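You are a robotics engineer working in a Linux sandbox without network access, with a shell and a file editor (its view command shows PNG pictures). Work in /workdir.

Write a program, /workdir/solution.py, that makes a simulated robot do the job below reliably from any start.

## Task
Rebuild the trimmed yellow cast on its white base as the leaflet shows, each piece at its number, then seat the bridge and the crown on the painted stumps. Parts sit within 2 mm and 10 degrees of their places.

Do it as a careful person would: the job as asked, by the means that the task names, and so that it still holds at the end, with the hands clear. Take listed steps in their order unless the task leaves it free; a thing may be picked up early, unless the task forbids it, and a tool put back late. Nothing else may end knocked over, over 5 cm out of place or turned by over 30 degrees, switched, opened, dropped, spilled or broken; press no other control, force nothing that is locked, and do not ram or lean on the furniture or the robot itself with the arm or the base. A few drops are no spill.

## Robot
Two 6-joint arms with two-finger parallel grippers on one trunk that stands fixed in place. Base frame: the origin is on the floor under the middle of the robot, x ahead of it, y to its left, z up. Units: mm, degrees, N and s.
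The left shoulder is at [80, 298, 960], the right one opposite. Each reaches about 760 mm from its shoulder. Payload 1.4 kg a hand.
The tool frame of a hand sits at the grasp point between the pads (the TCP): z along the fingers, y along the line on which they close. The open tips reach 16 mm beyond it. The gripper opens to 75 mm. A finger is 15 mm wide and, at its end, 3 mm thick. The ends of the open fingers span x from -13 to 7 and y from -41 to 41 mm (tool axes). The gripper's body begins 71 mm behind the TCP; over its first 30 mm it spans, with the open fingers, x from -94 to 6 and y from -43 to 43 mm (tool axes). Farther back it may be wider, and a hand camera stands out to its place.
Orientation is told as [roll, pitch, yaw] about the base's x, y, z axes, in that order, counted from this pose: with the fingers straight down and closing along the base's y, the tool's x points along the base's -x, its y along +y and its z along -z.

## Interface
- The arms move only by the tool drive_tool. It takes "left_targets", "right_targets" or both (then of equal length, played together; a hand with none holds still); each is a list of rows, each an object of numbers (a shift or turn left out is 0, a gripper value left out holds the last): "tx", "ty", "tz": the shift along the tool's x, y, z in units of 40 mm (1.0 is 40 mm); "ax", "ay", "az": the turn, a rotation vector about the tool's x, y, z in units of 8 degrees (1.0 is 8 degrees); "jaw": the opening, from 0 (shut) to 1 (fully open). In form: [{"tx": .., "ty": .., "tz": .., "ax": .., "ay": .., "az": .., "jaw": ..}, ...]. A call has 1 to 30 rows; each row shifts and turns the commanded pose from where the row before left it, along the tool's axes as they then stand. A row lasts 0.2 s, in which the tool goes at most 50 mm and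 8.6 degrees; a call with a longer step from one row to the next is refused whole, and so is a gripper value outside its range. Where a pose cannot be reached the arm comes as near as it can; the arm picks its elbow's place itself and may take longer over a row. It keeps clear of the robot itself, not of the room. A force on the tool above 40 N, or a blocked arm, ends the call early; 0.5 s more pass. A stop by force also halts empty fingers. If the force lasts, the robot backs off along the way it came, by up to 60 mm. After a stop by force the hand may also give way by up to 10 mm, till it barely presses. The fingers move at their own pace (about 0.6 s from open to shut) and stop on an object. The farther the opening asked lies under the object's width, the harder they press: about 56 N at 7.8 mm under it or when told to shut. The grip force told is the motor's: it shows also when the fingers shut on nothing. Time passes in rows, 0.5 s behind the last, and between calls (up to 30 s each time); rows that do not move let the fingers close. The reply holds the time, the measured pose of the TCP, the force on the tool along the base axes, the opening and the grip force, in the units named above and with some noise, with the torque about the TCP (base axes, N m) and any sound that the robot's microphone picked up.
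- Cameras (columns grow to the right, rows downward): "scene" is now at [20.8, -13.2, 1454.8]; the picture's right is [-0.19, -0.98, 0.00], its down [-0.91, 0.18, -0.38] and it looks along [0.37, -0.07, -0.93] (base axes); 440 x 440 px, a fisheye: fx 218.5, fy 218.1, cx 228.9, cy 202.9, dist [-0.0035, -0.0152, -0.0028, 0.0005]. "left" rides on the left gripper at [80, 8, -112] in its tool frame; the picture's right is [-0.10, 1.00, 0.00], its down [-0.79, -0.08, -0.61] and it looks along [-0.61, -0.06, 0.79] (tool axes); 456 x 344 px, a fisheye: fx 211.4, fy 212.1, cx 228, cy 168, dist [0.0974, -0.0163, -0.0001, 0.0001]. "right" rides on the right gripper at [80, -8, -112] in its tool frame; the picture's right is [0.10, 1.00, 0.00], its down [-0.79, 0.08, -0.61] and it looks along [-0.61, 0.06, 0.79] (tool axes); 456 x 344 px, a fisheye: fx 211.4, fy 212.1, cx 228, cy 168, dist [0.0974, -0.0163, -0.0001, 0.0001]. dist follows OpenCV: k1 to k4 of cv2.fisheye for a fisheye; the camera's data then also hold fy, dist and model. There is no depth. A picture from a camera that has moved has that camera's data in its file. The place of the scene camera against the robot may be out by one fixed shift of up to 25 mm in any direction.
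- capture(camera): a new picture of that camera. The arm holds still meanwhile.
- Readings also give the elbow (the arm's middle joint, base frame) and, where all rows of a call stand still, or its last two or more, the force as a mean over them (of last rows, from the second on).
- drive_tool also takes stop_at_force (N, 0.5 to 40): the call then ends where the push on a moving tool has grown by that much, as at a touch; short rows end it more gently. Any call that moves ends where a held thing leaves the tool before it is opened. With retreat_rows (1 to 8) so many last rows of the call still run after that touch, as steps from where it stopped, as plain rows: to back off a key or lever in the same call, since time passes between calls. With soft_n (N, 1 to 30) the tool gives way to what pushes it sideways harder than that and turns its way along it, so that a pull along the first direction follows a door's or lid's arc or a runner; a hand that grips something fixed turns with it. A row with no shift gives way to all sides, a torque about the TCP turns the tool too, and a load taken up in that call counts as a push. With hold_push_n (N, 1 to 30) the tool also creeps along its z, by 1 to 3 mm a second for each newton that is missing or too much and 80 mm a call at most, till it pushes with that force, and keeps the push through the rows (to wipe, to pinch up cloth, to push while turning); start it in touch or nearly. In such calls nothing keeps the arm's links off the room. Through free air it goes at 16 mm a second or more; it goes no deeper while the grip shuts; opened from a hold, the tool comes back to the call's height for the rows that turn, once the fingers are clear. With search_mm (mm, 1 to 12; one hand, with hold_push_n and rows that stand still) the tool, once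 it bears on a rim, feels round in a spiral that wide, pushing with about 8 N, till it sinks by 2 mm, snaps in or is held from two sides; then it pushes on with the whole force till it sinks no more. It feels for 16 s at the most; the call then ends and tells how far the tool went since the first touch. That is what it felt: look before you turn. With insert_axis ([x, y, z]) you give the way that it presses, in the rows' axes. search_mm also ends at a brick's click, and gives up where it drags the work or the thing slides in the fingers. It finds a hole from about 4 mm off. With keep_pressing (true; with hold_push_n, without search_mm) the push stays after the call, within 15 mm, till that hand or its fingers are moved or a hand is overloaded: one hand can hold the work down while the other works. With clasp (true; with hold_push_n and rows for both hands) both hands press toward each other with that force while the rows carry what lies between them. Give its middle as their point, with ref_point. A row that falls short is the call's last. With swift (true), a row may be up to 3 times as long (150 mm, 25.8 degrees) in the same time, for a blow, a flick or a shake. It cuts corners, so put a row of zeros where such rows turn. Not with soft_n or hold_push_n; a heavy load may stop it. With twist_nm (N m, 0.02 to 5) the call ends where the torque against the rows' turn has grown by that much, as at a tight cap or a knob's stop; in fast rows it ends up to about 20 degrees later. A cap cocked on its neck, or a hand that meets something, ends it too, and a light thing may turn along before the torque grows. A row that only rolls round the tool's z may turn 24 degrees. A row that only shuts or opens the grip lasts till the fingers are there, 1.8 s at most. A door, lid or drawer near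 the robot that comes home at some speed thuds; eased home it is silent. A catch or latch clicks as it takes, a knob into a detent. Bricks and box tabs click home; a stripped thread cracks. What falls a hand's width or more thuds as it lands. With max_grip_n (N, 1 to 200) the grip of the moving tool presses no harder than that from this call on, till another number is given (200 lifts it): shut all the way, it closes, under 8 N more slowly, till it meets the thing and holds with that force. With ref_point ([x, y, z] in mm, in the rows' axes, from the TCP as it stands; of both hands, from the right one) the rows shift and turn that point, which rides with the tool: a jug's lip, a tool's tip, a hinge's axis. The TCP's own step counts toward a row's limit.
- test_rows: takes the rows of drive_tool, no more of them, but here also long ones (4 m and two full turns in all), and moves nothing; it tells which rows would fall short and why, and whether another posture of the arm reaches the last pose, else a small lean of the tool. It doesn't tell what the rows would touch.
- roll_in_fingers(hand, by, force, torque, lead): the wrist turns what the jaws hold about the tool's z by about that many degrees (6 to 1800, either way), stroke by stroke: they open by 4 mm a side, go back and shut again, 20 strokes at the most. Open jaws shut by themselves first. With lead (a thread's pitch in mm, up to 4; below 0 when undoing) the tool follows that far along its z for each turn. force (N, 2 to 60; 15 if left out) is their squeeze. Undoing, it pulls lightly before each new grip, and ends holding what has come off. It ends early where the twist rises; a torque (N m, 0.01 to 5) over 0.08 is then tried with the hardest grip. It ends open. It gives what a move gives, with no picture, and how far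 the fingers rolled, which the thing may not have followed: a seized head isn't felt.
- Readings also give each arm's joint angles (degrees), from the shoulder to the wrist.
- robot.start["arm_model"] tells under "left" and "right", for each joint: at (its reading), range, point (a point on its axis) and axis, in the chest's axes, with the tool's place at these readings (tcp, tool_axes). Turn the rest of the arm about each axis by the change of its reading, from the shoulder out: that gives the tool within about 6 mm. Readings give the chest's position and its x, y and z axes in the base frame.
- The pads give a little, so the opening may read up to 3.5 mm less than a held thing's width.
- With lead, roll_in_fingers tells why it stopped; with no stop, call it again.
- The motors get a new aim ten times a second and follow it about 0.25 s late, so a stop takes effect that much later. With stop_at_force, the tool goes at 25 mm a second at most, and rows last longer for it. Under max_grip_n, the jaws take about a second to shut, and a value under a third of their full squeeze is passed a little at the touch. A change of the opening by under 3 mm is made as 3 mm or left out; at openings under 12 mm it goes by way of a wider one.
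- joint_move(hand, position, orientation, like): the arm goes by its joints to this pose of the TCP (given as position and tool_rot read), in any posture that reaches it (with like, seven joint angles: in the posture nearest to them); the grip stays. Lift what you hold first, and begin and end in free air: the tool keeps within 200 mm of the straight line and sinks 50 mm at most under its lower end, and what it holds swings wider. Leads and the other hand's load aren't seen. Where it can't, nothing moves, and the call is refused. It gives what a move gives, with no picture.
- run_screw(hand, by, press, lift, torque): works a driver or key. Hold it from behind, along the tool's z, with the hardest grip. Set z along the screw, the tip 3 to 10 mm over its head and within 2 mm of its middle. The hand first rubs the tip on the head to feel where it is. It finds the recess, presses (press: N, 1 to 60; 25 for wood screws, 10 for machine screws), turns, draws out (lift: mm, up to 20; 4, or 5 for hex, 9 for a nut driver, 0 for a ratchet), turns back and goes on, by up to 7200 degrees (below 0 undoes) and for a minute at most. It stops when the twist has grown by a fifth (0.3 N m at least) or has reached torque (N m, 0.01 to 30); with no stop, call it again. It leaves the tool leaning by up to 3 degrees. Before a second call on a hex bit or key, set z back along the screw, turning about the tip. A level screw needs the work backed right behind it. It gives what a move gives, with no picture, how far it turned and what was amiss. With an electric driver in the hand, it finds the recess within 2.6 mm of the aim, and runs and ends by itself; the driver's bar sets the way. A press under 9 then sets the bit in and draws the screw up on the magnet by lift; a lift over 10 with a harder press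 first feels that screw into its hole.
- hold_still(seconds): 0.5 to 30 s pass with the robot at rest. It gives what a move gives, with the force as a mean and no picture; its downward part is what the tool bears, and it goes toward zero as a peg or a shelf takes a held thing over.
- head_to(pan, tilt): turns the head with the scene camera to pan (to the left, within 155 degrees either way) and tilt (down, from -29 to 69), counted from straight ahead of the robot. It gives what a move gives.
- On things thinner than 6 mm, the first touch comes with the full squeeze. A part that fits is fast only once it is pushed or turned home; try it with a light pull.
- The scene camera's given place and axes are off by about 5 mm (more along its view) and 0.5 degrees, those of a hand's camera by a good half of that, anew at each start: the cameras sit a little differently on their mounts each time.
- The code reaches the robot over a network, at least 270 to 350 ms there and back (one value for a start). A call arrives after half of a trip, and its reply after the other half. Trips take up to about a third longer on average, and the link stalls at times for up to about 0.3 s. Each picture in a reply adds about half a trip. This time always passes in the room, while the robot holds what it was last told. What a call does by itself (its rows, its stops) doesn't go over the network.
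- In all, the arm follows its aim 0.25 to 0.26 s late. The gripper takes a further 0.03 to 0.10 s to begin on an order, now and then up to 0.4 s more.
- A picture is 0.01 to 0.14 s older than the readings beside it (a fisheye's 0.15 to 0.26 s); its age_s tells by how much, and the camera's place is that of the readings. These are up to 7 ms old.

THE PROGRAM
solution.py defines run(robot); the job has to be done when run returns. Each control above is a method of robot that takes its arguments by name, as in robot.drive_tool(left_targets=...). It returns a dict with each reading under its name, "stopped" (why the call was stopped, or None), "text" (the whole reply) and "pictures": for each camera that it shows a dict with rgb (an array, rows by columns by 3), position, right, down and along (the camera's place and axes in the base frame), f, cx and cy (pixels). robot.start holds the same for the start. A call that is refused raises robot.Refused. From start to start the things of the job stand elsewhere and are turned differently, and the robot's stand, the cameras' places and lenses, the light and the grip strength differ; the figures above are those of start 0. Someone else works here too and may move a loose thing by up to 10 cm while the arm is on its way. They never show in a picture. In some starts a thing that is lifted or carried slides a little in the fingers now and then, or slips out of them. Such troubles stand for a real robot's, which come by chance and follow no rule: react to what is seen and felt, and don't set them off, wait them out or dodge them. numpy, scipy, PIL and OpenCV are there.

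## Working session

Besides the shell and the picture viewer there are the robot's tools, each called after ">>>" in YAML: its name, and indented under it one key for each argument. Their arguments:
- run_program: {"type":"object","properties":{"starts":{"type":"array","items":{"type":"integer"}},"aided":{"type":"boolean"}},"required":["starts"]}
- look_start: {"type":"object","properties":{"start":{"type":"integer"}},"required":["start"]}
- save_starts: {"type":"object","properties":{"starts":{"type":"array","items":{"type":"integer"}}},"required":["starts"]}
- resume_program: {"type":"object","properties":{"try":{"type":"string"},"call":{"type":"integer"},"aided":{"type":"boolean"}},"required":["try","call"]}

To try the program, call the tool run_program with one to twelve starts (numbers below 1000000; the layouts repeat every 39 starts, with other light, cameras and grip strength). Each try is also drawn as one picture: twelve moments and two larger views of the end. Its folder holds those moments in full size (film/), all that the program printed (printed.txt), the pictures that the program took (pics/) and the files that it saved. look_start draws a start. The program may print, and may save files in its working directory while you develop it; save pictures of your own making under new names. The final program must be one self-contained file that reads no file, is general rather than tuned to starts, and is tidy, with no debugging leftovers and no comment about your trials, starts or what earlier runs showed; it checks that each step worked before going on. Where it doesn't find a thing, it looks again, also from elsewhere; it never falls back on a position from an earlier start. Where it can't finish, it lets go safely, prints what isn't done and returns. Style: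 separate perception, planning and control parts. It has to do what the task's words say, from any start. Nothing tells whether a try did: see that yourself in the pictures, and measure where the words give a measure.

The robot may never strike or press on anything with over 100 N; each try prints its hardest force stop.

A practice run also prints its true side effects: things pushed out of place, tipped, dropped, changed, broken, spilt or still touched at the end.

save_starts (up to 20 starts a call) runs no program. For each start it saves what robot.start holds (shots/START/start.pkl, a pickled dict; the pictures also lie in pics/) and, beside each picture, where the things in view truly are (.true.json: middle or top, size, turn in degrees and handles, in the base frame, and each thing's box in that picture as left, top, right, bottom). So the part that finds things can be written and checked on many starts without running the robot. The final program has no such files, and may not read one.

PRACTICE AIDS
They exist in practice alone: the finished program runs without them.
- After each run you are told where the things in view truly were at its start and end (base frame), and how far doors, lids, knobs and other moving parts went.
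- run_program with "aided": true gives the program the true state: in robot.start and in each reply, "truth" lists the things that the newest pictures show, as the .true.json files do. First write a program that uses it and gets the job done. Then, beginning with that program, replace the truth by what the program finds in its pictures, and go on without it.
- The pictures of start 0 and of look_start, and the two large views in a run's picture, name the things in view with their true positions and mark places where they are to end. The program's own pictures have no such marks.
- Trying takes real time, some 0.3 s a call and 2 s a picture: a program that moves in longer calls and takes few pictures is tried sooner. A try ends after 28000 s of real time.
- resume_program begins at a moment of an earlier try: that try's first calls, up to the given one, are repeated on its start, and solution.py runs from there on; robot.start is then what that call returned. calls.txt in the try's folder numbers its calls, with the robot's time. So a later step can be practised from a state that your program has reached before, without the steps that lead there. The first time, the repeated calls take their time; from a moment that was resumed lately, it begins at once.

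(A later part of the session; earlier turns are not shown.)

```bash
cd /workdir && cat src/00_geometry.py src/10_kinematics.py src/20_models.py
```

```text
import contextlib
import functools
import itertools
from dataclasses import dataclass, field, replace

import cv2
import numpy as np
from scipy import ndimage
from scipy.optimize import least_squares
from scipy.spatial import ConvexHull
from scipy.spatial.transform import Rotation


class Trouble(Exception):
    """A step that did not work."""


class Hopeless(Trouble):
    """A step that is not worth another try."""


class NoGrip(Trouble):
    """No grip is within reach and clear of the room."""


class Stuck(Trouble):
    """A part does not go into its seat the way it is held."""


class BaseMoved(Trouble):
    """The base is not seen where it was."""


# ======================================================================================
# Geometry. A pose is a 4 x 4 matrix; lengths are in mm.
# ======================================================================================

def make_pose(axes=None, origin=(0, 0, 0)):
    pose = np.eye(4)
    if axes is not None:
        pose[:3, :3] = axes
    pose[:3, 3] = origin
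    return pose


def shift(x, y, z):
    return make_pose(None, (x, y, z))


def turn(axis, degrees):
    return make_pose(Rotation.from_euler(axis, degrees, degrees=True).as_matrix())


def inverse(pose):
    return make_pose(pose[:3, :3].T, -pose[:3, :3].T @ pose[:3, 3])


def apply(pose, points):
    return np.asarray(points, float) @ pose[:3, :3].T + pose[:3, 3]


def from_twist(twist):
    """The pose with that shift (mm) and rotation vector (radians)."""
    return make_pose(cv2.Rodrigues(np.array(twist[3:], float))[0], twist[:3])


def to_twist(pose):
    return np.r_[pose[:3, 3], Rotation.from_matrix(pose[:3, :3]).as_rotvec()]


def between(a, b, fraction):
    return a @ from_twist(to_twist(inverse(a) @ b) * fraction)


def separation(a, b):
    """The distance (mm) and the angle (degrees) between two poses."""
    twist = to_twist(inverse(a) @ b)
    return np.linalg.norm(twist[:3]), np.degrees(np.linalg.norm(twist[3:]))


def turned_to(pose, other, point):
    """The pose, turned about a point of its own till it has the other's axes."""
    return make_pose(other[:3, :3], apply(pose, point) - other[:3, :3] @ point)


def middle_of(points):
    return (points.min(0) + points.max(0)) / 2


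def unit(vectors):
    vectors = np.asarray(vectors, float)
    return vectors / (np.linalg.norm(vectors, axis=-1, keepdims=True) + 1e-12)


def heading(pose):
    return np.degrees(np.arctan2(pose[1, 0], pose[0, 0]))


def lean(pose):
    """The angle between a pose's z axis and the vertical, in degrees."""
    return np.degrees(np.arccos(np.clip(pose[2, 2], -1, 1)))


class Shape:
    """A rigid thing: a union of convex parts, with points sampled along its edges.

    parts are (points, material); marks are (outline, normal, material), for the patches
    that lie in a face, with their outline running anticlockwise about the normal.
    """

    def __init__(self, parts, marks=(), spacing=0.9):
        self.parts = [np.asarray(points, float) for points, _ in parts]
        self.materials = [material for _, material in parts]
        self.marks = [(np.asarray(o, float), np.asarray(n, float), m) for o, n, m in marks]
        self.corners = np.vstack(self.parts + [outline for outline, _, _ in self.marks])
        self.planes, self.spheres, edges, first = [], [], [], 0
        for points, material in zip(self.parts, self.materials):
            hull = ConvexHull(points)
            self.planes.append(np.unique(hull.equations.round(5), axis=0))
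            middle = middle_of(points)
            self.spheres.append((middle, np.linalg.norm(points - middle, axis=1).max()))
            for face, (triangle, others) in enumerate(zip(hull.simplices, hull.neighbors)):
                for k, other in enumerate(others):
                    n1, n2 = hull.equations[face, :3], hull.equations[other, :3]
                    if other > face and n1 @ n2 < 0.9995:
                        i, j = np.delete(triangle, k) + first
                        edges.append((i, j, n1, n2, material, len(self.planes) - 1))
            first += len(points)
        for outline, normal, material in self.marks:
            for k in range(len(outline)):
                edges.append((first + k, first + (k + 1) % len(outline), normal, normal, material, -1))
            first += len(outline)
        self._sample(edges, spacing)

    def _sample(self, edges, spacing):
        rows = []
        for i, j, *rest in edges:
            length = np.linalg.norm(self.corners[j] - self.corners[i])
            count = max(1, round(length / spacing))
            rows += [(i, j, (k + 0.5) / count, length / count, *rest) for k in range(count)]
        i, j, fraction, length, n1, n2, material, part = map(np.array, zip(*rows))
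        points = self.corners[i] + fraction[:, None] * (self.corners[j] - self.corners[i])

        def buried(offsets):
            inside = [((points + 0.03 * offsets) @ planes[:, :3].T + planes[:, 3]).max(1) < 0 for planes in self.planes]
            return np.any([mask & (part != index) for index, mask in enumerate(inside)], 0) & (part >= 0)

        keep = ~buried(unit(n1 + n2))
        n1, n2 = (np.where(buried(a - b)[:, None], unit(b + 0.2 * a), a) for a, b in ((n1, n2), (n2, n1)))
        rounded = np.array([len(corners) > 16 for corners in self.parts])[part]
        self.sharp = (((n1 * n2).sum(1) < 0.85) & ~rounded & (material != "black"))[keep]
        self.ends, self.fraction = np.c_[i, j][keep], fraction[keep]
        self.points, self.length = points[keep], length[keep]
        self.tangent = unit(self.corners[j] - self.corners[i])[keep]
        self.to_corner = (np.minimum(fraction, 1 - fraction)
                          * np.linalg.norm(self.corners[j] - self.corners[i], axis=1))[keep]
        self.n1, self.n2, self.material, self.part = n1[keep], n2[keep], material[keep], part[keep]

    def distance(self, points):
        """About how far points of the shape's frame are from it."""
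        return np.min([(points @ planes[:, :3].T + planes[:, 3]).max(-1) for planes in self.planes], 0)

    def cast(self, origin, directions):
        """For unit rays in the shape's frame: the distance to the first part met, and that part."""
        nearest = np.full(len(directions), np.inf)
        which = np.full(len(directions), -1)
        for index, (planes, (middle, radius)) in enumerate(zip(self.planes, self.spheres)):
            offset = middle - origin
            near = np.flatnonzero(offset @ offset - (directions @ offset) ** 2 < radius ** 2)
            if not len(near):
                continue
            slope = directions[near] @ planes[:, :3].T
            crossing = -(planes[:, :3] @ origin + planes[:, 3]) / np.where(slope == 0, 1e-12, slope)
            enter = np.where(slope < 0, crossing, -np.inf).max(1)
            leave = np.where(slope >= 0, crossing, np.inf).min(1)
            hit = (enter < leave) & (enter > 0) & (enter < nearest[near])
            nearest[near[hit]], which[near[hit]] = enter[hit], index
        return nearest, which


# ======================================================================================
# The arms: six joints, in degrees, from the shoulder out.
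# ======================================================================================

FINGERS_DOWN = make_pose(np.diag([-1.0, 1.0, -1.0]))


def rotations(axis, radians):
    """A stack of rotation matrices about the x (0), y (1) or z (2) axis."""
    i, j = (axis + 1) % 3, (axis + 2) % 3
    stack = np.zeros(np.shape(radians) + (3, 3))
    stack[..., axis, axis] = 1
    stack[..., i, i] = stack[..., j, j] = np.cos(radians)
    stack[..., j, i] = np.sin(radians)
    stack[..., i, j] = -stack[..., j, i]
    return stack


class Kinematics:
    UPPER_ARM, FOREARM, ELBOW_OFFSET, WRIST, SHOULDER_OFFSET = 264.0, 245.0, 60.0, 74.0, 20.0
    WRIST_TO_TOOL = np.array([44.0, 0.0, 166.3])
    LOW = np.array([-140.0, -80.0, 29.0, -85.0, 6.0, -115.0])
    HIGH = np.array([165.0, 112.0, 170.0, 85.0, 174.0, 115.0])

    def __init__(self, hand):
        self.side = 1.0 if hand == "right" else -1.0
        self.root = np.array([60.0, -300.0 * self.side, 960.0])

    def chain(self, joints):
        """The shoulder, the elbow, the forearm's end, the wrist and the tool's pose."""
        q = np.radians(np.moveaxis(np.asarray(joints, float), -1, 0))
        swing = rotations(2, self.side * q[0])
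        fore = q[1] + q[2] - np.pi / 2
        hand = swing @ rotations(1, fore + q[3] - np.pi / 2)
        shoulder = self.root + swing @ [self.SHOULDER_OFFSET, 0, 0]
        elbow = shoulder + swing @ rotations(1, q[1]) @ [0, 0, self.UPPER_ARM]
        end = elbow + swing @ rotations(1, fore) @ [self.FOREARM, 0, self.ELBOW_OFFSET]
        wrist = end + hand @ [0, 0, -self.WRIST]
        pose = np.zeros(wrist.shape[:-1] + (4, 4))
        pose[..., :3, :3] = (hand @ rotations(0, -self.side * (q[4] - np.pi / 2))
                             @ rotations(2, -self.side * q[5]) @ FINGERS_DOWN[:3, :3])
        pose[..., :3, 3] = wrist + pose[..., :3, :3] @ self.WRIST_TO_TOOL
        pose[..., 3, 3] = 1
        return shoulder, elbow, end, wrist, pose

    def forward(self, joints):
        return self.chain(joints)[-1]

    def solve(self, poses):
        """The joints for tool poses; out of reach, the elbow's angle is under its limit."""
        axes = poses[..., :3, :3]
        wrist = poses[..., :3, 3] - axes @ self.WRIST_TO_TOOL - self.root
        swing = np.arctan2(wrist[..., 1], wrist[..., 0])
        local = rotations(2, -swing) @ axes @ FINGERS_DOWN[:3, :3]
        pitch = np.arctan2(local[..., 0, 2], local[..., 2, 2])
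        roll = -np.arcsin(np.clip(local[..., 1, 2], -1, 1))
        spin = np.arctan2(local[..., 1, 0], local[..., 1, 1])
        out = np.hypot(wrist[..., 0], wrist[..., 1]) - self.SHOULDER_OFFSET + self.WRIST * np.sin(pitch)
        up = wrist[..., 2] + self.WRIST * np.cos(pitch)
        upper, fore = self.UPPER_ARM, np.hypot(self.FOREARM, self.ELBOW_OFFSET)
        bend = np.arccos(np.clip((out ** 2 + up ** 2 - upper ** 2 - fore ** 2) / (2 * upper * fore), -1, 1))
        lift = np.arctan2(out, up) - np.arctan2(fore * np.sin(bend), upper + fore * np.cos(bend))
        elbow = bend + np.arctan2(self.ELBOW_OFFSET, self.FOREARM)
        return np.degrees(np.stack([self.side * swing, lift, elbow, pitch - lift - elbow + np.pi,
                                    np.pi / 2 - self.side * roll, -self.side * spin], -1))

    def margin(self, joints):
        """How many degrees the tightest joint has left."""
        return np.minimum(joints - self.LOW, self.HIGH - joints).min(-1)

    def limited(self, joints, slack=0.0):
        """The joints within their limits; an arm that is too straight is drawn in along its length."""
        lack = np.maximum(self.LOW[2] - slack - joints[..., 2:3], 0)
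        return np.clip(joints + lack * [0, -0.49, 1, -0.51, 0, 0], self.LOW - slack, self.HIGH + slack)

    def jacobian(self, joints, tool_point=(0, 0, 0)):
        """The shift (mm) of a point of the tool and its turn (degrees) for a degree of each joint."""
        poses = self.forward(joints + np.vstack([np.zeros(6), 0.01 * np.eye(6)]))
        points = poses[:, :3, :3] @ np.asarray(tool_point, float) + poses[:, :3, 3]
        turns = Rotation.from_matrix(poses[1:, :3, :3] @ poses[0, :3, :3].T).as_rotvec(degrees=True)
        return np.c_[points[1:] - points[0], turns].T / 0.01


# ======================================================================================
# The things of the job, as shapes.
# ======================================================================================

BENCH = 740.0
BASE_HEIGHT = 54.0

# In the base's frame the top face is at z = 0 and the front teeth are toward -y.
BASE_OUTLINE = [(12.01, -40.81), (30.22, -30.70), (41.23, -8.66), (41.24, 23.52), (30.16, 35.65)]
# Sockets 1 to 7: x, y, the angle of the outward direction, and the outer and inner widths.
SOCKETS = [(-25.49, 12.54, 185.4, 5.35, 3.68), (-23.89, 2.18, 193.5, 5.35, 3.68), (-21.04, -6.49, 203.1, 5.35, 3.68),
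           (-11.57, -19.51, 234.6, 9.34, 5.75), (14.63, -16.95, 316.2, 9.34, 5.75), (23.99, 2.22, 346.5, 5.35, 3.68),
           (25.60, 12.55, 354.6, 5.35, 3.68)]
SOCKET_LENGTH = 8.03
BASE_DIGITS = [(-37.2, 11.3), (-35.3, -0.5), (-31.6, -10.9), (-18.2, -28.9), (23.0, -24.9), (35.2, -0.4), (37.2, 12.3)]


def prism(outline, bottom, top):
    return [(x, y, z) for z in (bottom, top) for x, y in outline]


def box(low, high):
    return np.array(list(itertools.product(*zip(low, high))), float)


def ring(radius, count=16):
    angles = np.arange(count) * 2 * np.pi / count
    return radius * np.c_[np.cos(angles), np.sin(angles)]


def socket_pose(index):
    """A socket's mouth in the base's frame: its -y points out of the arch."""
    x, y, outward, _, _ = SOCKETS[index]
    return shift(x, y, 0) @ turn("z", outward + 90)


def base_shape():
    outline = BASE_OUTLINE + [(-x, y) for x, y in BASE_OUTLINE[::-1]]
    half, holes = SOCKET_LENGTH / 2, []
    for index, (_, _, _, outer, inner) in enumerate(SOCKETS):
        mouth = [(-outer / 2, -half, 0), (outer / 2, -half, 0), (inner / 2, half, 0), (-inner / 2, half, 0)]
        holes.append((apply(socket_pose(index), mouth), (0, 0, 1), "dark"))
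    return Shape([(prism(outline, -13, 0), "white"), (prism(ring(49), -16, -12), "hidden")], holes, spacing=1.3)


BASE = base_shape()

# The cast is an arch that is sawn into seven pieces. Places on it are lengths from the front's middle.
# A piece's frame is at the root of its peg, with x along the arch and -y pointing out of it.
PIECE_NAMES = ("red die", "gap piece", "blue die", "short front piece", "long front piece", "green die", "molar piece")
ENDS = ((-52.9, -43.7), (-42.9, -32.75), (-32.05, -25.3), (-24.55, -0.05), (0.3, 32.15), (32.8, 42.9), (43.6, 52.85))
PEG_PLACES = (-48.3, -37.82, -28.64, -12.31, 16.31, 37.82, 48.3)
PEG_LENGTH, STUMP_FOOT, STUMP_HEIGHT, RIM_GAP = 9.8, 13.3, 4.6, 0.2
# Half of a cross-section, as (y, z).
DIE_SECTION = ((7, 0), (7, 10.4), (3.5, STUMP_FOOT))
GAP_SECTION = ((7, 0), (7, 9.85), (2.5, 12.45))
GUM_SECTION = ((7, 0), (7, 9.85), (4.4, 12.7), (2.2, 14.2))
# Place, width, depth, height, and the share of the width and of the depth that is left near the top.
TEETH = ((2.4, 4.1, 5.6, 21.2, 1.0, 0.54), (8.2, 4.9, 5.5, 21.3, 1.0, 0.54), (14.65, 6.1, 7.0, 20.9, 0.82, 0.59),
         (21.4, 5.6, 8.1, 19.8, 1.0, 0.94), (28.6, 6.4, 8.3, 19.7, 0.91, 0.94), (48.3, 9.3, 9.7, 20.8, 1.0, 0.98))
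# Length, outer width and inner width, at the root and at the tip.
SMALL_PEG, LARGE_PEG = ((7.1, 3.8, 2.8), (5.8, 2.6, 1.85)), ((7.1, 7.9, 4.9), (5.6, 6.5, 4.1))
# The colour, and the width and depth at the foot and at the top.
STUMPS = {0: ("red", (5.5, 6.0), (4.2, 4.8)), 2: ("blue", (3.3, 5.1), (2.4, 3.9)), 5: ("green", (5.5, 6.0), (4.2, 4.8))}
# The porcelain teeth, by the piece that they sit on: width, depth and height of the rim and of three rings.
CAPS = {0: ((7.3, 8.2, 0), (9.2, 10.3, 2.8), (9.5, 10.0, 5.5), (7.7, 7.9, 7.6)),
        1: ((5.4, 4.9, 1.2), (10.3, 10.5, 3.0), (10.5, 10.1, 5.6), (8.3, 7.7, 7.7)),
        2: ((4.8, 6.3, 0), (6.6, 8.5, 3.4), (6.8, 8.0, 5.7), (4.4, 6.4, 7.8)),
        5: ((7.2, 7.5, 0), (9.8, 10.4, 3.0), (9.6, 9.9, 4.9), (8.4, 8.2, 7.0))}
# The racks: a board, and the height at which the porcelain sits on its posts.
RACK_SIZE, RACK_TOP, POST_HEIGHT = (48.0, 190.0), 14.8, 7.5


def arch_pose(place):
    x = 26.04 * np.sin(np.linspace(-1.5, 1.5, 601))
    y = 23.83 - 46.87 * (1 - np.abs(x / 26.04) ** 2.25) ** (1 / 2.25)
    length = np.r_[0, np.cumsum(np.hypot(np.diff(x), np.diff(y)))]
    angle = np.degrees(np.arctan2(np.gradient(y), np.gradient(x)))
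    x, y, angle = (np.interp(place + length[-1] / 2, length, column) for column in (x, y, angle))
    return shift(x, y, 0) @ turn("z", angle)


def oval(width, depth, height, corners=8):
    circle = ring(1, 2 * corners)[1::2]
    outline = np.sign(circle) * np.abs(circle) ** 0.77 * [width, depth] * (0.49 + 0.24 / corners)
    return np.c_[outline, np.full(corners, height)]


def oblong(width, depth, height):
    return np.array([(x * width / 2, y * depth / 2, height) for x, y in ((-1, -1), (1, -1), (1, 1), (-1, 1))])


def tooth(width, depth, height, upper_width, upper_depth):
    upper = width * upper_width, depth * upper_depth
    return np.vstack([oval(0.8 * width, 0.8 * depth, 12.6), oval(width, depth, 15.1),
                      oval(*upper, height - 1.7), oval(0.65 * upper[0], 0.6 * upper[1], height)])


def piece_shape(index):
    own = inverse(arch_pose(PEG_PLACES[index]))
    start, end = ENDS[index]
    teeth = [(side * place, size) for place, *size in TEETH for side in (-1, 1)
             if start < side * place < end and index not in STUMPS]
    half = DIE_SECTION if index in STUMPS else GUM_SECTION if teeth else GAP_SECTION
    section = [(0, side * y - 0.2 * (len(teeth) > 1), z) for y, z in half for side in (-1, 1)]
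    slices = [apply(own @ arch_pose(place), section) for place in np.linspace(start, end, max(1, len(teeth)) + 1)]
    parts = [(np.vstack(pair), "yellow") for pair in zip(slices, slices[1:])]
    parts += [(apply(own @ arch_pose(place), tooth(*size)), "yellow") for place, size in teeth]
    peg = zip(LARGE_PEG if len(teeth) > 1 else SMALL_PEG, (0.3, -PEG_LENGTH))
    parts.append(([(side * width / 2, y * length / 2, z) for (length, outer, inner), z in peg
                   for y, width in ((-1, outer), (1, inner)) for side in (-1, 1)], "yellow"))
    if index in STUMPS:
        colour, foot, top = STUMPS[index]
        parts.append((np.vstack([oblong(*foot, STUMP_FOOT - 0.1), oblong(*top, STUMP_FOOT + STUMP_HEIGHT)]), colour))
    return Shape(parts)


def porcelain_shape(middle, indices):
    """Porcelain teeth in the frame of the middle one, which is at the level of their rims."""
    parts = []
    for index in indices:
        rim, *rings = CAPS[index]
        points = np.vstack([oblong(*rim) if index in STUMPS else oval(*rim)] + [oval(*size, 12) for size in rings])
        parts.append((apply(inverse(arch_pose(PEG_PLACES[middle])) @ arch_pose(PEG_PLACES[index]), points), "porcelain"))
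    return Shape(parts)


def centre_of_mass(shape):
    return np.average([points.mean(0) for points in shape.parts], 0, [ConvexHull(points).volume for points in shape.parts])


def resting_poses(shape):
    """The poses in which a shape lies steady on the plane z = 0, the steadiest first."""
    middle, hull, found = centre_of_mass(shape), ConvexHull(shape.corners), []
    for plane in np.unique(hull.equations.round(3), axis=0):
        axes = Rotation.align_vectors([[0, 0, -1]], [plane[:3]])[0].as_matrix()
        points = (shape.corners - middle) @ axes.T
        height = -points[:, 2].min()
        foot = ConvexHull(points[points[:, 2] < 0.25 - height, :2], qhull_options="QJ")
        found.append((-foot.equations[:, 2].max() / height, shift(0, 0, height) @ make_pose(axes) @ shift(*-middle)))
    poses = []
    for steadiness, pose in sorted(found, key=lambda item: -item[0]):
        if steadiness > 0.045 and all(pose[2, :3] @ other[2, :3] < 0.95 for other in poses):
            poses.append(pose)
    return poses


def rack_shape(middle=None, indices=()):
    """The bit of a rack under a part, in that part's frame, with the posts for those porcelain teeth."""
    top = -POST_HEIGHT if indices else 0.0
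    posts = [(apply(inverse(arch_pose(PEG_PLACES[middle])) @ arch_pose(PEG_PLACES[index]),
                    np.vstack([oblong(*STUMPS[index][1], z) for z in (top, 0)])), "porcelain") for index in indices]
    return Shape([(box((-20, -20, top - RACK_TOP), (20, 20, top)), "wood")] + posts, spacing=20)


@dataclass(eq=False)
class Part:
    """A thing to be placed: its seat in the base's frame, and how high over that it enters.

    It stands upright on the plane z = -foot of its own frame. In a rack, its origin is at the height racked.
    """
    name: str
    shape: Shape
    material: str
    seat: np.ndarray
    entry: float
    foot: float
    racked: float
    rack: Shape

    def __post_init__(self):
        self.hull = self.shape.corners[ConvexHull(self.shape.corners).vertices]
        self.middle = middle_of(self.hull)
        self.wide = np.ptp(self.hull[:, 0]) > 20
        self.upright = shift(*-self.middle[:2], self.foot)
        self.rests = [self.upright] + [pose for pose in resting_poses(self.shape) if lean(pose) > 15][:9]


PIECES = [Part(name, piece_shape(index), "yellow", arch_pose(PEG_PLACES[index]), PEG_LENGTH, PEG_LENGTH, RACK_TOP, rack_shape())
          for index, name in enumerate(PIECE_NAMES)]
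BRIDGE, CROWN = (Part(name, porcelain_shape(middle, indices), "porcelain", PIECES[middle].seat @ shift(0, 0, STUMP_FOOT + RIM_GAP),
                      STUMP_HEIGHT - RIM_GAP, 0.0, RACK_TOP + POST_HEIGHT, rack_shape(middle, [k for k in indices if k in STUMPS]))
                 for name, middle, indices in (("bridge", 1, (0, 1, 2)), ("crown", 5, (5,))))
PARTS = PIECES + [BRIDGE, CROWN]


def set_in_order(parts):
    return [part for part in PARTS if part in parts]


@functools.lru_cache(maxsize=None)
def cast_shape(seated):
    """The base with those parts in their seats."""
    lumps = list(zip(BASE.parts, BASE.materials))
    for part in seated:
        lumps += [(apply(part.seat, points), material) for points, material in zip(part.shape.parts, part.shape.materials)]
    return Shape(lumps, [mark for mark, piece in zip(BASE.marks, PIECES) if piece not in seated], spacing=1.3)


# The leaflet's frame is on the bench under the middle of its lower edge, with y toward its back.
LEAFLET_WIDTH, LEAFLET_LENGTH, LEAFLET_LEAN, LEAFLET_DEPTH = 420.0, 297.0, 30.0, 193.0
LEAFLET_FACE = shift(0, 0, 7.5) @ turn("x", -LEAFLET_LEAN)
LEAFLET = Shape([(apply(LEAFLET_FACE, box((-LEAFLET_WIDTH / 2, 0, 0), (LEAFLET_WIDTH / 2, 1, LEAFLET_LENGTH))), "white")], spacing=6)

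# The hand, in its tool frame.
CAMERA_AXES = np.array([[-0.0978, 0.9952, 0.0], [-0.7864, -0.0773, -0.6127], [-0.6098, -0.0599, 0.7903]]).T
FULL_OPENING = 75.0


def camera_mount(hand):
    mirror = np.diag([1.0, 1.0 if hand == "left" else -1.0, 1.0])
    axes = mirror @ CAMERA_AXES @ np.diag([mirror[1, 1], 1, 1])
    return make_pose(Rotation.from_matrix(axes).as_matrix(), mirror @ [80, 8, -112])


# Cuts through a finger: z, the x of its back edge, and from the closing plane the y of the inner
# and outer face at its front edge and of the inner face at its back edge.
FINGER_FRONT = 6.0
FINGER_CUTS = ((15.4, -6.7, 0.0, 2.55, 0.0), (-11.7, -32.0, 1.2, 7.44, 1.2), (-38.0, -64.0, 3.0, 18.4, 5.0), (-60.0, -90.0, 4.0, 24.0, 6.0))
# The corners of a finger's inner face, and the point between the pads that a grip is steered by.
PAD_CORNERS = np.array([(6.5, 0, 16), (-5.5, 0, 16), (-32, 0, -11.7), (-64, 0, -38), (6.5, 0, -38)])
PAD_MIDDLE = np.array([0.0, 0.0, 12.0])


@functools.lru_cache(maxsize=None)
def fingers_shape(tenths):
    """Both fingers in the tool's frame, at an opening in tenths of a mm."""
    parts = []
    for side in (-1, 1):
        cuts = [[(x, side * (tenths / 20 + y), z) for x, y in ((FINGER_FRONT, inner), (FINGER_FRONT, outer), (back, rear), (back, rear + 0.5 * outer))]
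                for z, back, inner, outer, rear in FINGER_CUTS]
        parts += [(cuts[0] + cuts[1], "black"), (cuts[1] + cuts[2], "black"), (cuts[2] + cuts[3], "hidden")]
    return Shape(parts, spacing=1.5)


def fingers(opening):
    return fingers_shape(max(0, round(10 * opening)))
```

```bash
cd /workdir && cat src/45_survey.py src/47_following.py
```

```text
# ======================================================================================
# Perception: the survey of the bench, and telling which part lies how.
# ======================================================================================

CELL = 3.0
GRID = level_grid((490, 0), (390, 540), CELL, BENCH)
CLUTTER = 58.0


def cell_of(points):
    index = np.round((points[..., :2] - GRID[0, 0, :2]) / CELL).astype(int)
    return np.clip(index[..., 0], 0, GRID.shape[0] - 1), np.clip(index[..., 1], 0, GRID.shape[1] - 1)


def disc(radius):
    size = 2 * int(round(radius)) + 1
    return cv2.getStructuringElement(cv2.MORPH_ELLIPSE, (size, size))


def white_gains(picture, base):
    """The gains that make the top of the base neutral."""
    points = apply(base, level_grid((0, 0), 28, 2, 0))
    colours = picture.sample(picture.project(points)).reshape(-1, 3)
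    colours = colours[(colours.min(1) > 45) & (colours.max(1) < 250)]
    return np.median(colours / colours[:, 1:2], 0) / np.exp([0.01, 0, -0.02]) if len(colours) > 100 else np.ones(3)


class Survey:
    """Gathers what pictures tell of each cell of the bench: how low it is free, and its colour."""

    LEVELS = np.array([0, 8, RACK_TOP, 24, 34, 46])
    RANGE = 340.0
    # Where parts are sought: their material, and the height of their middle on the bench or in a rack.
    LAYERS = (("yellow", 6.0), ("yellow", 17.0), ("porcelain", 4.5), ("porcelain", 26.0))

    def __init__(self):
        self.free = np.zeros((len(self.LEVELS),) + GRID.shape[:2], np.uint8)
        self.wood, self.seen = np.zeros((2,) + GRID.shape[:2], np.uint8)
        self.cleared = np.full(GRID.shape[:2], CLUTTER)
        self.ayes, self.noes = np.zeros((2, len(self.LAYERS)) + GRID.shape[:2], np.uint8)

    def add(self, picture):
        def at(height, mask):
            points = GRID + [0, 0, height]
            near = np.linalg.norm(points - picture.camera[:3, 3], axis=2) < self.RANGE
            pixels = picture.project(points[near])
            whole = np.round(pixels[picture.covers(pixels)]).astype(int)
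            near[near] = picture.covers(pixels)
            values = np.zeros(near.shape + mask.shape[2:], np.uint8)
            values[near] = mask[whole[:, 1], whole[:, 0]]
            return values

        masks = {name: np.uint8(picture.map_of(name) > 0.45) for name in ("bench", "wood", "yellow", "porcelain")}
        green = picture.rgb[..., 1]
        masks["bench"] &= green > max(50, 0.55 * np.percentile(np.r_[0, green[masks["bench"] > 0]], 80))
        bench, ground = cv2.erode(masks["bench"], disc(1)), cv2.erode(masks["bench"] | masks["wood"], disc(1))
        self.free += np.maximum.accumulate([at(level, ground if level >= RACK_TOP else bench) for level in self.LEVELS])
        self.wood += at(RACK_TOP, masks["wood"])
        self.seen += at(0, np.uint8(green > 30))
        masks["porcelain"] &= picture.rgb.min(2) > 40
        for layer, (material, height) in enumerate(self.LAYERS):
            mask = ndimage.grey_opening(masks[material], 2)
            votes = at(height, np.dstack([cv2.dilate(mask, disc(1)), ground & (1 - cv2.dilate(mask, disc(3)))]))
            self.ayes[layer] += votes[..., 0]
            self.noes[layer] += votes[..., 1]

    def forget(self, middle, radius):
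        """Drops what was seen of parts near a point."""
        near = np.linalg.norm(GRID[..., :2] - middle[:2], axis=2) < radius
        self.ayes[:, near] = self.noes[:, near] = 0

    def bench(self):
        """The cells where the bench is bare."""
        bare = cv2.morphologyEx(np.uint8(self.free[0] >= np.maximum(2, 0.3 * self.seen)), cv2.MORPH_OPEN, disc(1))
        labels, count = ndimage.label(bare)
        return (np.bincount(labels.ravel()) > 150)[labels] & (bare > 0)

    def racks(self):
        """The cells of the wooden racks, with what stands on them."""
        wood = cv2.morphologyEx(np.uint8((self.wood >= 2) & (self.free[0] <= self.wood // 3)), cv2.MORPH_OPEN, disc(2))
        labels, count = ndimage.label(cv2.morphologyEx(wood, cv2.MORPH_CLOSE, disc(7)) & np.uint8(self.free[0] <= 2 + self.wood // 3))
        return ndimage.binary_fill_holes((np.bincount(labels.ravel()) > 150)[labels] & (labels > 0))

    def extent(self):
        """The cells within the outline of the bench, as far as it was seen."""
        cells = np.zeros(GRID.shape[:2], np.uint8)
        if self.bench().any():
            cv2.fillConvexPoly(cells, cv2.convexHull(np.argwhere(self.bench())[:, ::-1].astype(np.int32)), 1)
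        return cv2.dilate(cells, disc(1)) > 0

    def heights(self):
        """An upper bound of how high things stand in each cell; nothing stands beside the bench."""
        heights = np.r_[self.LEVELS, CLUTTER][(self.free < 2).sum(0)]
        heights[self.racks()] = RACK_TOP
        return np.where(cv2.erode(np.uint8(self.extent()), disc(4)) | ~self.bench().any(), heights, 0)

    def spots(self, material):
        """The places that show a material from several sides, the clearest first."""
        layers = [k for k, layer in enumerate(self.LAYERS) if layer[0] == material]
        ayes, noes = self.ayes[layers].astype(np.float32), self.noes[layers].astype(np.float32)
        scores = ndimage.gaussian_filter((ayes - noes) / (ayes + noes + 1.5), (0, 0.8, 0.8)) * self.extent()
        if material == "porcelain":
            around = np.float32(disc(8)) - np.pad(disc(5), 3)
            scores[0] *= cv2.filter2D(np.float32(self.bench() | self.racks()), -1, around / around.sum()) > 0.7
            scores[1] *= cv2.erode(np.uint8(self.racks()), disc(2))
        score, spots = scores.max(0), []
        while score.max() > 0.25 and len(spots) < 20:
            cell = np.unravel_index(score.argmax(), score.shape)
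            spots.append(GRID[cell] + [0, 0, self.LAYERS[layers[scores[(slice(None), *cell)].argmax()]][1]])
            score[np.linalg.norm(GRID - GRID[cell], axis=2) < 16] = 0
        return spots

    def rack_heading(self, point):
        """The heading of the rack under a point, whose y runs along it toward that point, or None."""
        labels = ndimage.label(self.racks())[0]
        cells = GRID[(labels == labels[cell_of(point)]) & (labels > 0)]
        if len(cells) * CELL ** 2 < 0.4 * np.prod(RACK_SIZE):
            return None
        middle, size, angle = cv2.minAreaRect(np.float32(cells[:, :2]))
        angle += 90 * (size[0] > size[1])
        return angle + 180 * (turn("z", angle)[:2, 1] @ (point[:2] - middle) < 0)


# The surfaces that cannot be told from a part's material by their colour.
ALIKE = {"yellow": ("yellow", "red", "green", "blue"), "porcelain": ("porcelain", "white", "hidden")}


def colour_map(picture, material):
    """How far each pixel looks like a part of that material, its painted stump included."""
    if material == "porcelain":
        return picture.map_of(material) * np.clip(1.3 - 1.3 * picture.map_of("wood"), 0, 1)
    likest = np.max([picture.map_of(colour) for colour in ALIKE[material]], 0)
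    background = np.maximum(picture.map_of("bench"), picture.map_of("wood"))
    return np.maximum(likest, cv2.morphologyEx(likest, cv2.MORPH_CLOSE, disc(2)) * np.clip(1.5 - 2 * background, 0, 1))


class Patch:
    """What a view shows of a material around a point, squared to the line of sight, to match outlines with."""

    STEP, HALF = 0.7, 36

    def __init__(self, view, material, point, reach):
        self.eye, self.point, self.margin = view.camera[:3, 3], point, int(reach / self.STEP)
        self.distance, along = np.linalg.norm(point - self.eye), unit(point - self.eye)
        across = unit(np.cross(along, view.camera[:3, 1]))
        self.axes = np.array([across, np.cross(along, across), along])
        cells = np.arange(-self.HALF - self.margin, self.HALF + self.margin + 1) * self.STEP
        points = point + np.dstack(np.meshgrid(cells, cells)) @ self.axes[:2]
        pixels = view.picture.pixels(apply(inverse(view.camera), points))
        depth, known, _ = (a.reshape(pixels.shape[:2]) for a in view.meets(view.others, pixels.reshape(-1, 2)))
        telling = view.picture.covers(pixels) & (depth > self.distance - 8) & ~np.isin(known, ALIKE[material])
        telling &= view.gloom(view.picture.sample(pixels)) < 0.5
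        colour = cv2.dilate(view.picture.sample(pixels, colour_map(view.picture, material)), disc(1))
        self.gains = np.float32(np.clip(4 * (colour - 0.35), -1, 1) * telling)
        self.penalty = 0.15 * ((np.mgrid[-self.margin:self.margin + 1, -self.margin:self.margin + 1] * self.STEP) ** 2).sum(0)

    def match(self, lumps):
        """The area (square mm) that convex lumps explain where they fit best, and the shift to there."""
        middle, mask = middle_of(np.vstack(lumps)), np.zeros((2 * self.HALF + 1,) * 2, np.uint8)
        aside = (self.point - middle) @ self.axes[:2].T @ self.axes[:2]
        for points in lumps:
            local = (points + aside - self.eye) @ self.axes.T
            cells = local[:, :2] / local[:, 2:] * self.distance / self.STEP + self.HALF
            cv2.fillConvexPoly(mask, cv2.convexHull(np.int32(16 * cells)), 1, shift=4)
        scores = cv2.matchTemplate(self.gains, np.float32(mask), cv2.TM_CCORR) * self.STEP ** 2 - self.penalty
        row, column = np.unravel_index(scores.argmax(), scores.shape)
        move = (np.array([column, row]) - self.margin) * self.STEP @ self.axes[:2]
        return scores[row, column], aside + move * ((middle - self.eye) @ self.axes[2]) / self.distance


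def number_contrast(view, pose, side):
    """How much darker than its face the number's place shows on the outer (-1) or inner (1) face, or None."""
    normal = side * pose[:3, 1]
    if normal @ unit(view.camera[:3, 3] - pose[:3, 3]) < 0.4:
        return None
    points = apply(inverse(view.camera) @ pose @ shift(0, 7 * side, 5) @ turn("x", 90), level_grid((0, 0), (1.8, 2.7), 0.3, 0))
    red = view.picture.sample(view.picture.pixels(points))[..., 0]
    return 1 - np.percentile(red, 12) / max(np.percentile(red, 88), 1)


def agreement(part, fit, views):
    """How well a fitted part explains the views: by its edges, its area, its stump's colour and its number."""
    overlaps, stump, numbers = [], [], []
    for view, pose in zip(views, fit.poses):
        corners = view.picture.pixels(apply(inverse(view.camera) @ pose, part.hull))
        grid = np.moveaxis(np.mgrid[tuple(slice(int(low) - 8, int(high) + 9) for low, high in zip(corners.min(0), corners.max(0)))], 0, -1)
        _, material, index = (a.reshape(grid.shape[:2]) for a in view.meets([(part.shape, pose)] + view.others, grid.reshape(-1, 2)))
        drawn = (index >= 0) & view.picture.covers(grid)
        near = (cv2.dilate(np.uint8(drawn), disc(8)) > 0) & (drawn | ~np.isin(material, ALIKE[part.material])) & view.picture.covers(grid)
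        seen = near & (view.picture.sample(grid, colour_map(view.picture, part.material)) > 0.35)
        drawn &= seen | (view.gloom(view.picture.sample(grid)) < 0.5)
        overlaps.append((drawn & seen).sum() / ((drawn | seen).sum() + 1))
        for colour in ("red", "green", "blue"):
            painted = (seen if part in PIECES else drawn) & (view.picture.sample(grid, view.picture.map_of(colour)) > 0.4)
            due = drawn & (material == colour)
            stump.append([(painted & due).sum(), (painted | due).sum()])
        if part in PIECES:
            contrasts = [(side, number_contrast(view, pose, side)) for side in (-1, 1)]
            numbers += [-side * np.clip(contrast - 0.2, -0.15, 0.15) for side, contrast in contrasts if contrast is not None]
    matched, due = np.sum(stump + [[10, 10]], 0)
    return np.mean(overlaps) + 0.5 * fit.support + 0.3 * (matched / due - 1) + np.sum(numbers) / max(1, len(numbers))


SURE = 0.9


@dataclass
class Find:
    """A part as it was found, in a rack or not, with the height of the surface that bears it, if one does.

    It is sure if it agreed well with the views in which it was first found.
    """
    part: Part
    pose: np.ndarray
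    racked: bool = False
    floor: float = BENCH
    score: float = 0.0
    sure: bool = True

    @property
    def middle(self):
        return apply(self.pose, self.part.middle)

    def lumps(self):
        """The convex lumps of it that can show."""
        return [apply(self.pose, points) for points in self.part.shape.parts if not self.racked or points[:, 2].min() > -1]

    def seen_in(self, view):
        """That view, with the rack as one more body that hides things."""
        return replace(view, others=view.others + [(self.part.rack, self.pose)] * self.racked)

    def moved_to(self, pose, score=0.0):
        """The find at a fitted pose, put back on what bears it."""
        if self.racked or (self.floor is not None and lean(self.pose) < 1):
            pose = shift(*pose[:2, 3], self.pose[2, 3]) @ turn("z", heading(pose))
        elif self.floor is not None:
            rest = max(self.part.rests, key=lambda rest: rest[2, :3] @ pose[2, :3])
            if self.part in PIECES and rest[2, :3] @ pose[2, :3] > np.cos(np.radians(10)):
                pose = turned_to(pose, turn("z", heading(pose @ inverse(rest))) @ rest, self.part.middle)
            pose = shift(0, 0, self.floor - apply(pose, self.part.hull)[:, 2].min()) @ pose
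        return replace(self, pose=pose, score=score)

    def on_floor(self, floor, pose, eye):
        """The find on a floor of another height, in the line of sight in which an eye saw it at a pose."""
        sight = apply(pose, self.part.middle) - eye
        middle = eye + sight * (self.middle[2] + floor - self.floor - eye[2]) / sight[2]
        return replace(self, pose=shift(*middle - self.middle) @ self.pose, floor=floor)


def level_shift(views, point, moves, damping):
    """The level shift of a point that agrees best with those that the views show across their lines of sight."""
    sights = [unit(point - view.camera[:3, 3]) for view in views]
    rows = np.vstack([(np.eye(3) - np.outer(sight, sight))[:, :2] for sight in sights])
    return np.r_[np.linalg.solve(rows.T @ rows + damping * np.eye(2), rows.T @ np.concatenate(moves)), 0]


def refit(guess, views, patches, across, up, tilt, yaw):
    """Fits a find anew, from where its outline matches the views' colours; it may be off by those spreads."""
    moves = np.array([patch.match(guess.lumps())[1] for patch in patches])
    step = level_shift(views, guess.middle, moves, (up ** 2 + 0.5) / across ** 2)
    start = guess.moved_to(shift(*step) @ guess.pose)
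    sights = unit([start.middle - view.camera[:3, 3] for view in views])
    rest = moves - step - ((moves - step) * sights).sum(1, keepdims=True) * sights
    views = [start.seen_in(view) for view in views]
    prior = information((across, across, up), (tilt, tilt, yaw))
    fit = fit_shape(guess.part.shape, start.pose, prior, views, (4, 3, 2), guess.pose, rest)
    discord = np.mean([np.sum((pose - fit.pose)[:3, 3] ** 2) for pose in fit.poses])
    return guess.moved_to(fit.pose, agreement(guess.part, fit, views) - 0.003 * discord), fit


def identify(parts, views, point, racked, floor, yaws):
    """Which of the parts, all of one material, lies at a point and how: the likely finds, the best first."""
    patches = [Patch(view, parts[0].material, point, 13) for view in views]
    guesses = []
    for part in parts:
        for rest in [shift(0, 0, part.racked - RACK_TOP - part.foot) @ part.upright] if racked else part.rests:
            finds = [Find(part, shift(*point[:2], floor) @ turn("z", yaw) @ rest, racked, floor) for yaw in yaws]
            area = np.array([sum(patch.match(find.lumps())[0] for patch in patches) for find in finds])
            best = (area >= np.maximum(np.roll(area, 1), np.roll(area, -1))) | (len(yaws) < 8)
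            guesses += [(area[k], finds[k]) for k in np.flatnonzero(best & (area > 15 * len(views)))]
    guesses.sort(key=lambda item: -item[0])
    ranks = [sum(other.part is find.part for _, other in guesses[:k]) for k, (_, find) in enumerate(guesses)]
    guesses = [guesses[k] for k in np.argsort(np.arange(len(ranks)) + 3.0 * np.array(ranks))[:8 + 2 * len(parts)]]
    tilt, yaw = (2, 4) if parts[0] in PIECES else (8, 1)
    finds = [refit(guess, views, patches, 7, 1.0, tilt if lean(guess.pose) > 1 else 0.4, yaw if len(yaws) < 8 else 15)[0]
             for _, guess in guesses]
    return sorted(finds, key=lambda find: -find.score)


def lies_otherwise(find, view):
    """Whether a view is explained much better by another way of lying than the find's."""
    rivals = [] if find.racked else identify([find.part], [view], find.middle, False, find.floor, range(0, 360, 15))
    return any(rival.score > find.score + 0.08 and abs(rival.pose[2, :3] @ find.pose[2, :3]) < 0.7 for rival in rivals)


# ======================================================================================
# Perception: following a part into the fingers and onto its seat.
# ======================================================================================

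def in_frame(view, frame, more=()):
    """A view in another frame, with more bodies that may hide things."""
    bodies = [(shape, inverse(frame) @ pose) for shape, pose in list(view.others) + list(more)]
    return replace(view, camera=inverse(frame) @ view.camera, others=bodies)


def track_held(view, part, held, down):
    """Fits a held part in a view in the tool's frame. Returns the fit, its score, and whether the part has slid.

    One view hardly tells how far off a part is, or how it is pitched. So only a shift across the
    line of sight shows a slide, which is taken to go mostly downward.
    """
    steady = fit_shape(part.shape, held, information((0.4, 0.4, 0.4), (1.0, 0.6, 2.0)), [view], (3, 2))
    options = [(agreement(part, steady, [view]), 0.0, steady)]
    across, down = unit(np.cross((0, 1, 0), apply(held, part.middle) - view.camera[:3, 3])), unit(down * [1, 0, 1])
    spread = np.diag([1.0, 0.3, 1.0]) + 9 * np.outer(down, down)
    prior = information(1.0, (1.0, 0.6, 2.0))
    prior[:3, :3] = np.linalg.inv(spread)
    for slide, angle in itertools.product((0, -3, 3, -6, 6), (0,) if steady.support > 0.35 or part is CROWN else (0, -14, 14, -28, 28)):
        turned = shift(*PAD_MIDDLE) @ turn("y", angle) @ shift(*-PAD_MIDDLE) @ held
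        guess = shift(*slide * spread @ across / (across @ spread @ across)) @ turned
        fit = fit_shape(part.shape, guess, prior, [view], (4, 3, 2), turned)
        seen = abs(change_between(held, fit.pose)[:3] @ across)
        score = agreement(part, fit, [view]) if seen > 1.2 or angle else 0.0
        if score > 0.8:
            options.append((score, 0.1 + 0.01 * seen + 0.25 * bool(angle), fit))
    score, doubt, fit = max(options, key=lambda option: option[0] - option[1])
    note(kind='held',steady=(steady.support,options[0][0],change_between(held,steady.pose)),free=[(s,d,f.support,change_between(held,f.pose)) for s,d,f in options[1:]]) #DEV
    return fit, score, doubt > 0


def fit_seated(views, base, part, seated):
    """Fits a part where it should sit. Returns its pose in the frame of its seat, and how well that agrees."""
    others, local = [other for other in seated if other is not part], []
    for view in (replace(view, steadiness=information(1e-3, 1e-3)) for view in views):
        fit = follow_base(in_frame(view, np.eye(4), [(part.shape, base @ part.seat)]), base, others, 3.5)
        if fit.support > 0.5:
            local.append(in_frame(view, fit.pose @ part.seat, [(cast_shape(tuple(others)), fit.pose)]))
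            local[-1].steadiness = information(0.04, 0.1)
    if not local:
        raise BaseMoved("the base is not where it was")
    fits = []
    for height in np.linspace(0, part.entry, 4):
        across, askew = 0.02 + 0.05 * height, 0.3 + 0.2 * height
        prior = information((across, across, 2.0), (askew, 2.0 if part is BRIDGE else askew, askew))
        fits.append(fit_shape(part.shape, shift(0, 0, height), prior, local, (4, 3, 2)))
    scores = [agreement(part, fit, local) - 0.004 * fit.pose[2, 3] for fit in fits]
    return fits[np.argmax(scores)].pose, max(scores)


def strays(view, base, seated):
    """The points over the base where a view shows yellow that does not belong there, the largest first."""
    points = apply(base, level_grid((0, 0), 50, 1, 5))
    pixels = view.picture.project(points)
    known = view.meets([(cast_shape(tuple(seated)), base)] + view.others, pixels.reshape(-1, 2))[1].reshape(pixels.shape[:2])
    bare = cv2.erode(np.uint8(np.isin(known, ("white", "hidden")) & view.picture.covers(pixels)), disc(2)) > 0
    crowd, spots = ndimage.uniform_filter(np.float32(bare & (view.picture.sample(pixels, view.picture.map_of("yellow")) > 0.4)), 9), []
    while crowd.max() > 0.35 and len(spots) < 3:
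        spots.append(points[np.unravel_index(crowd.argmax(), crowd.shape)])
        crowd[np.linalg.norm(points - spots[-1], axis=2) < 16] = 0
    return spots


def sits_right(offset, score, height=1.1, angle=7.0, least=0.85):
    """Whether a fit on its seat shows a part there, no higher or more askew than that."""
    return score > least and offset[2, 3] < height and separation(np.eye(4), offset)[1] < angle
```

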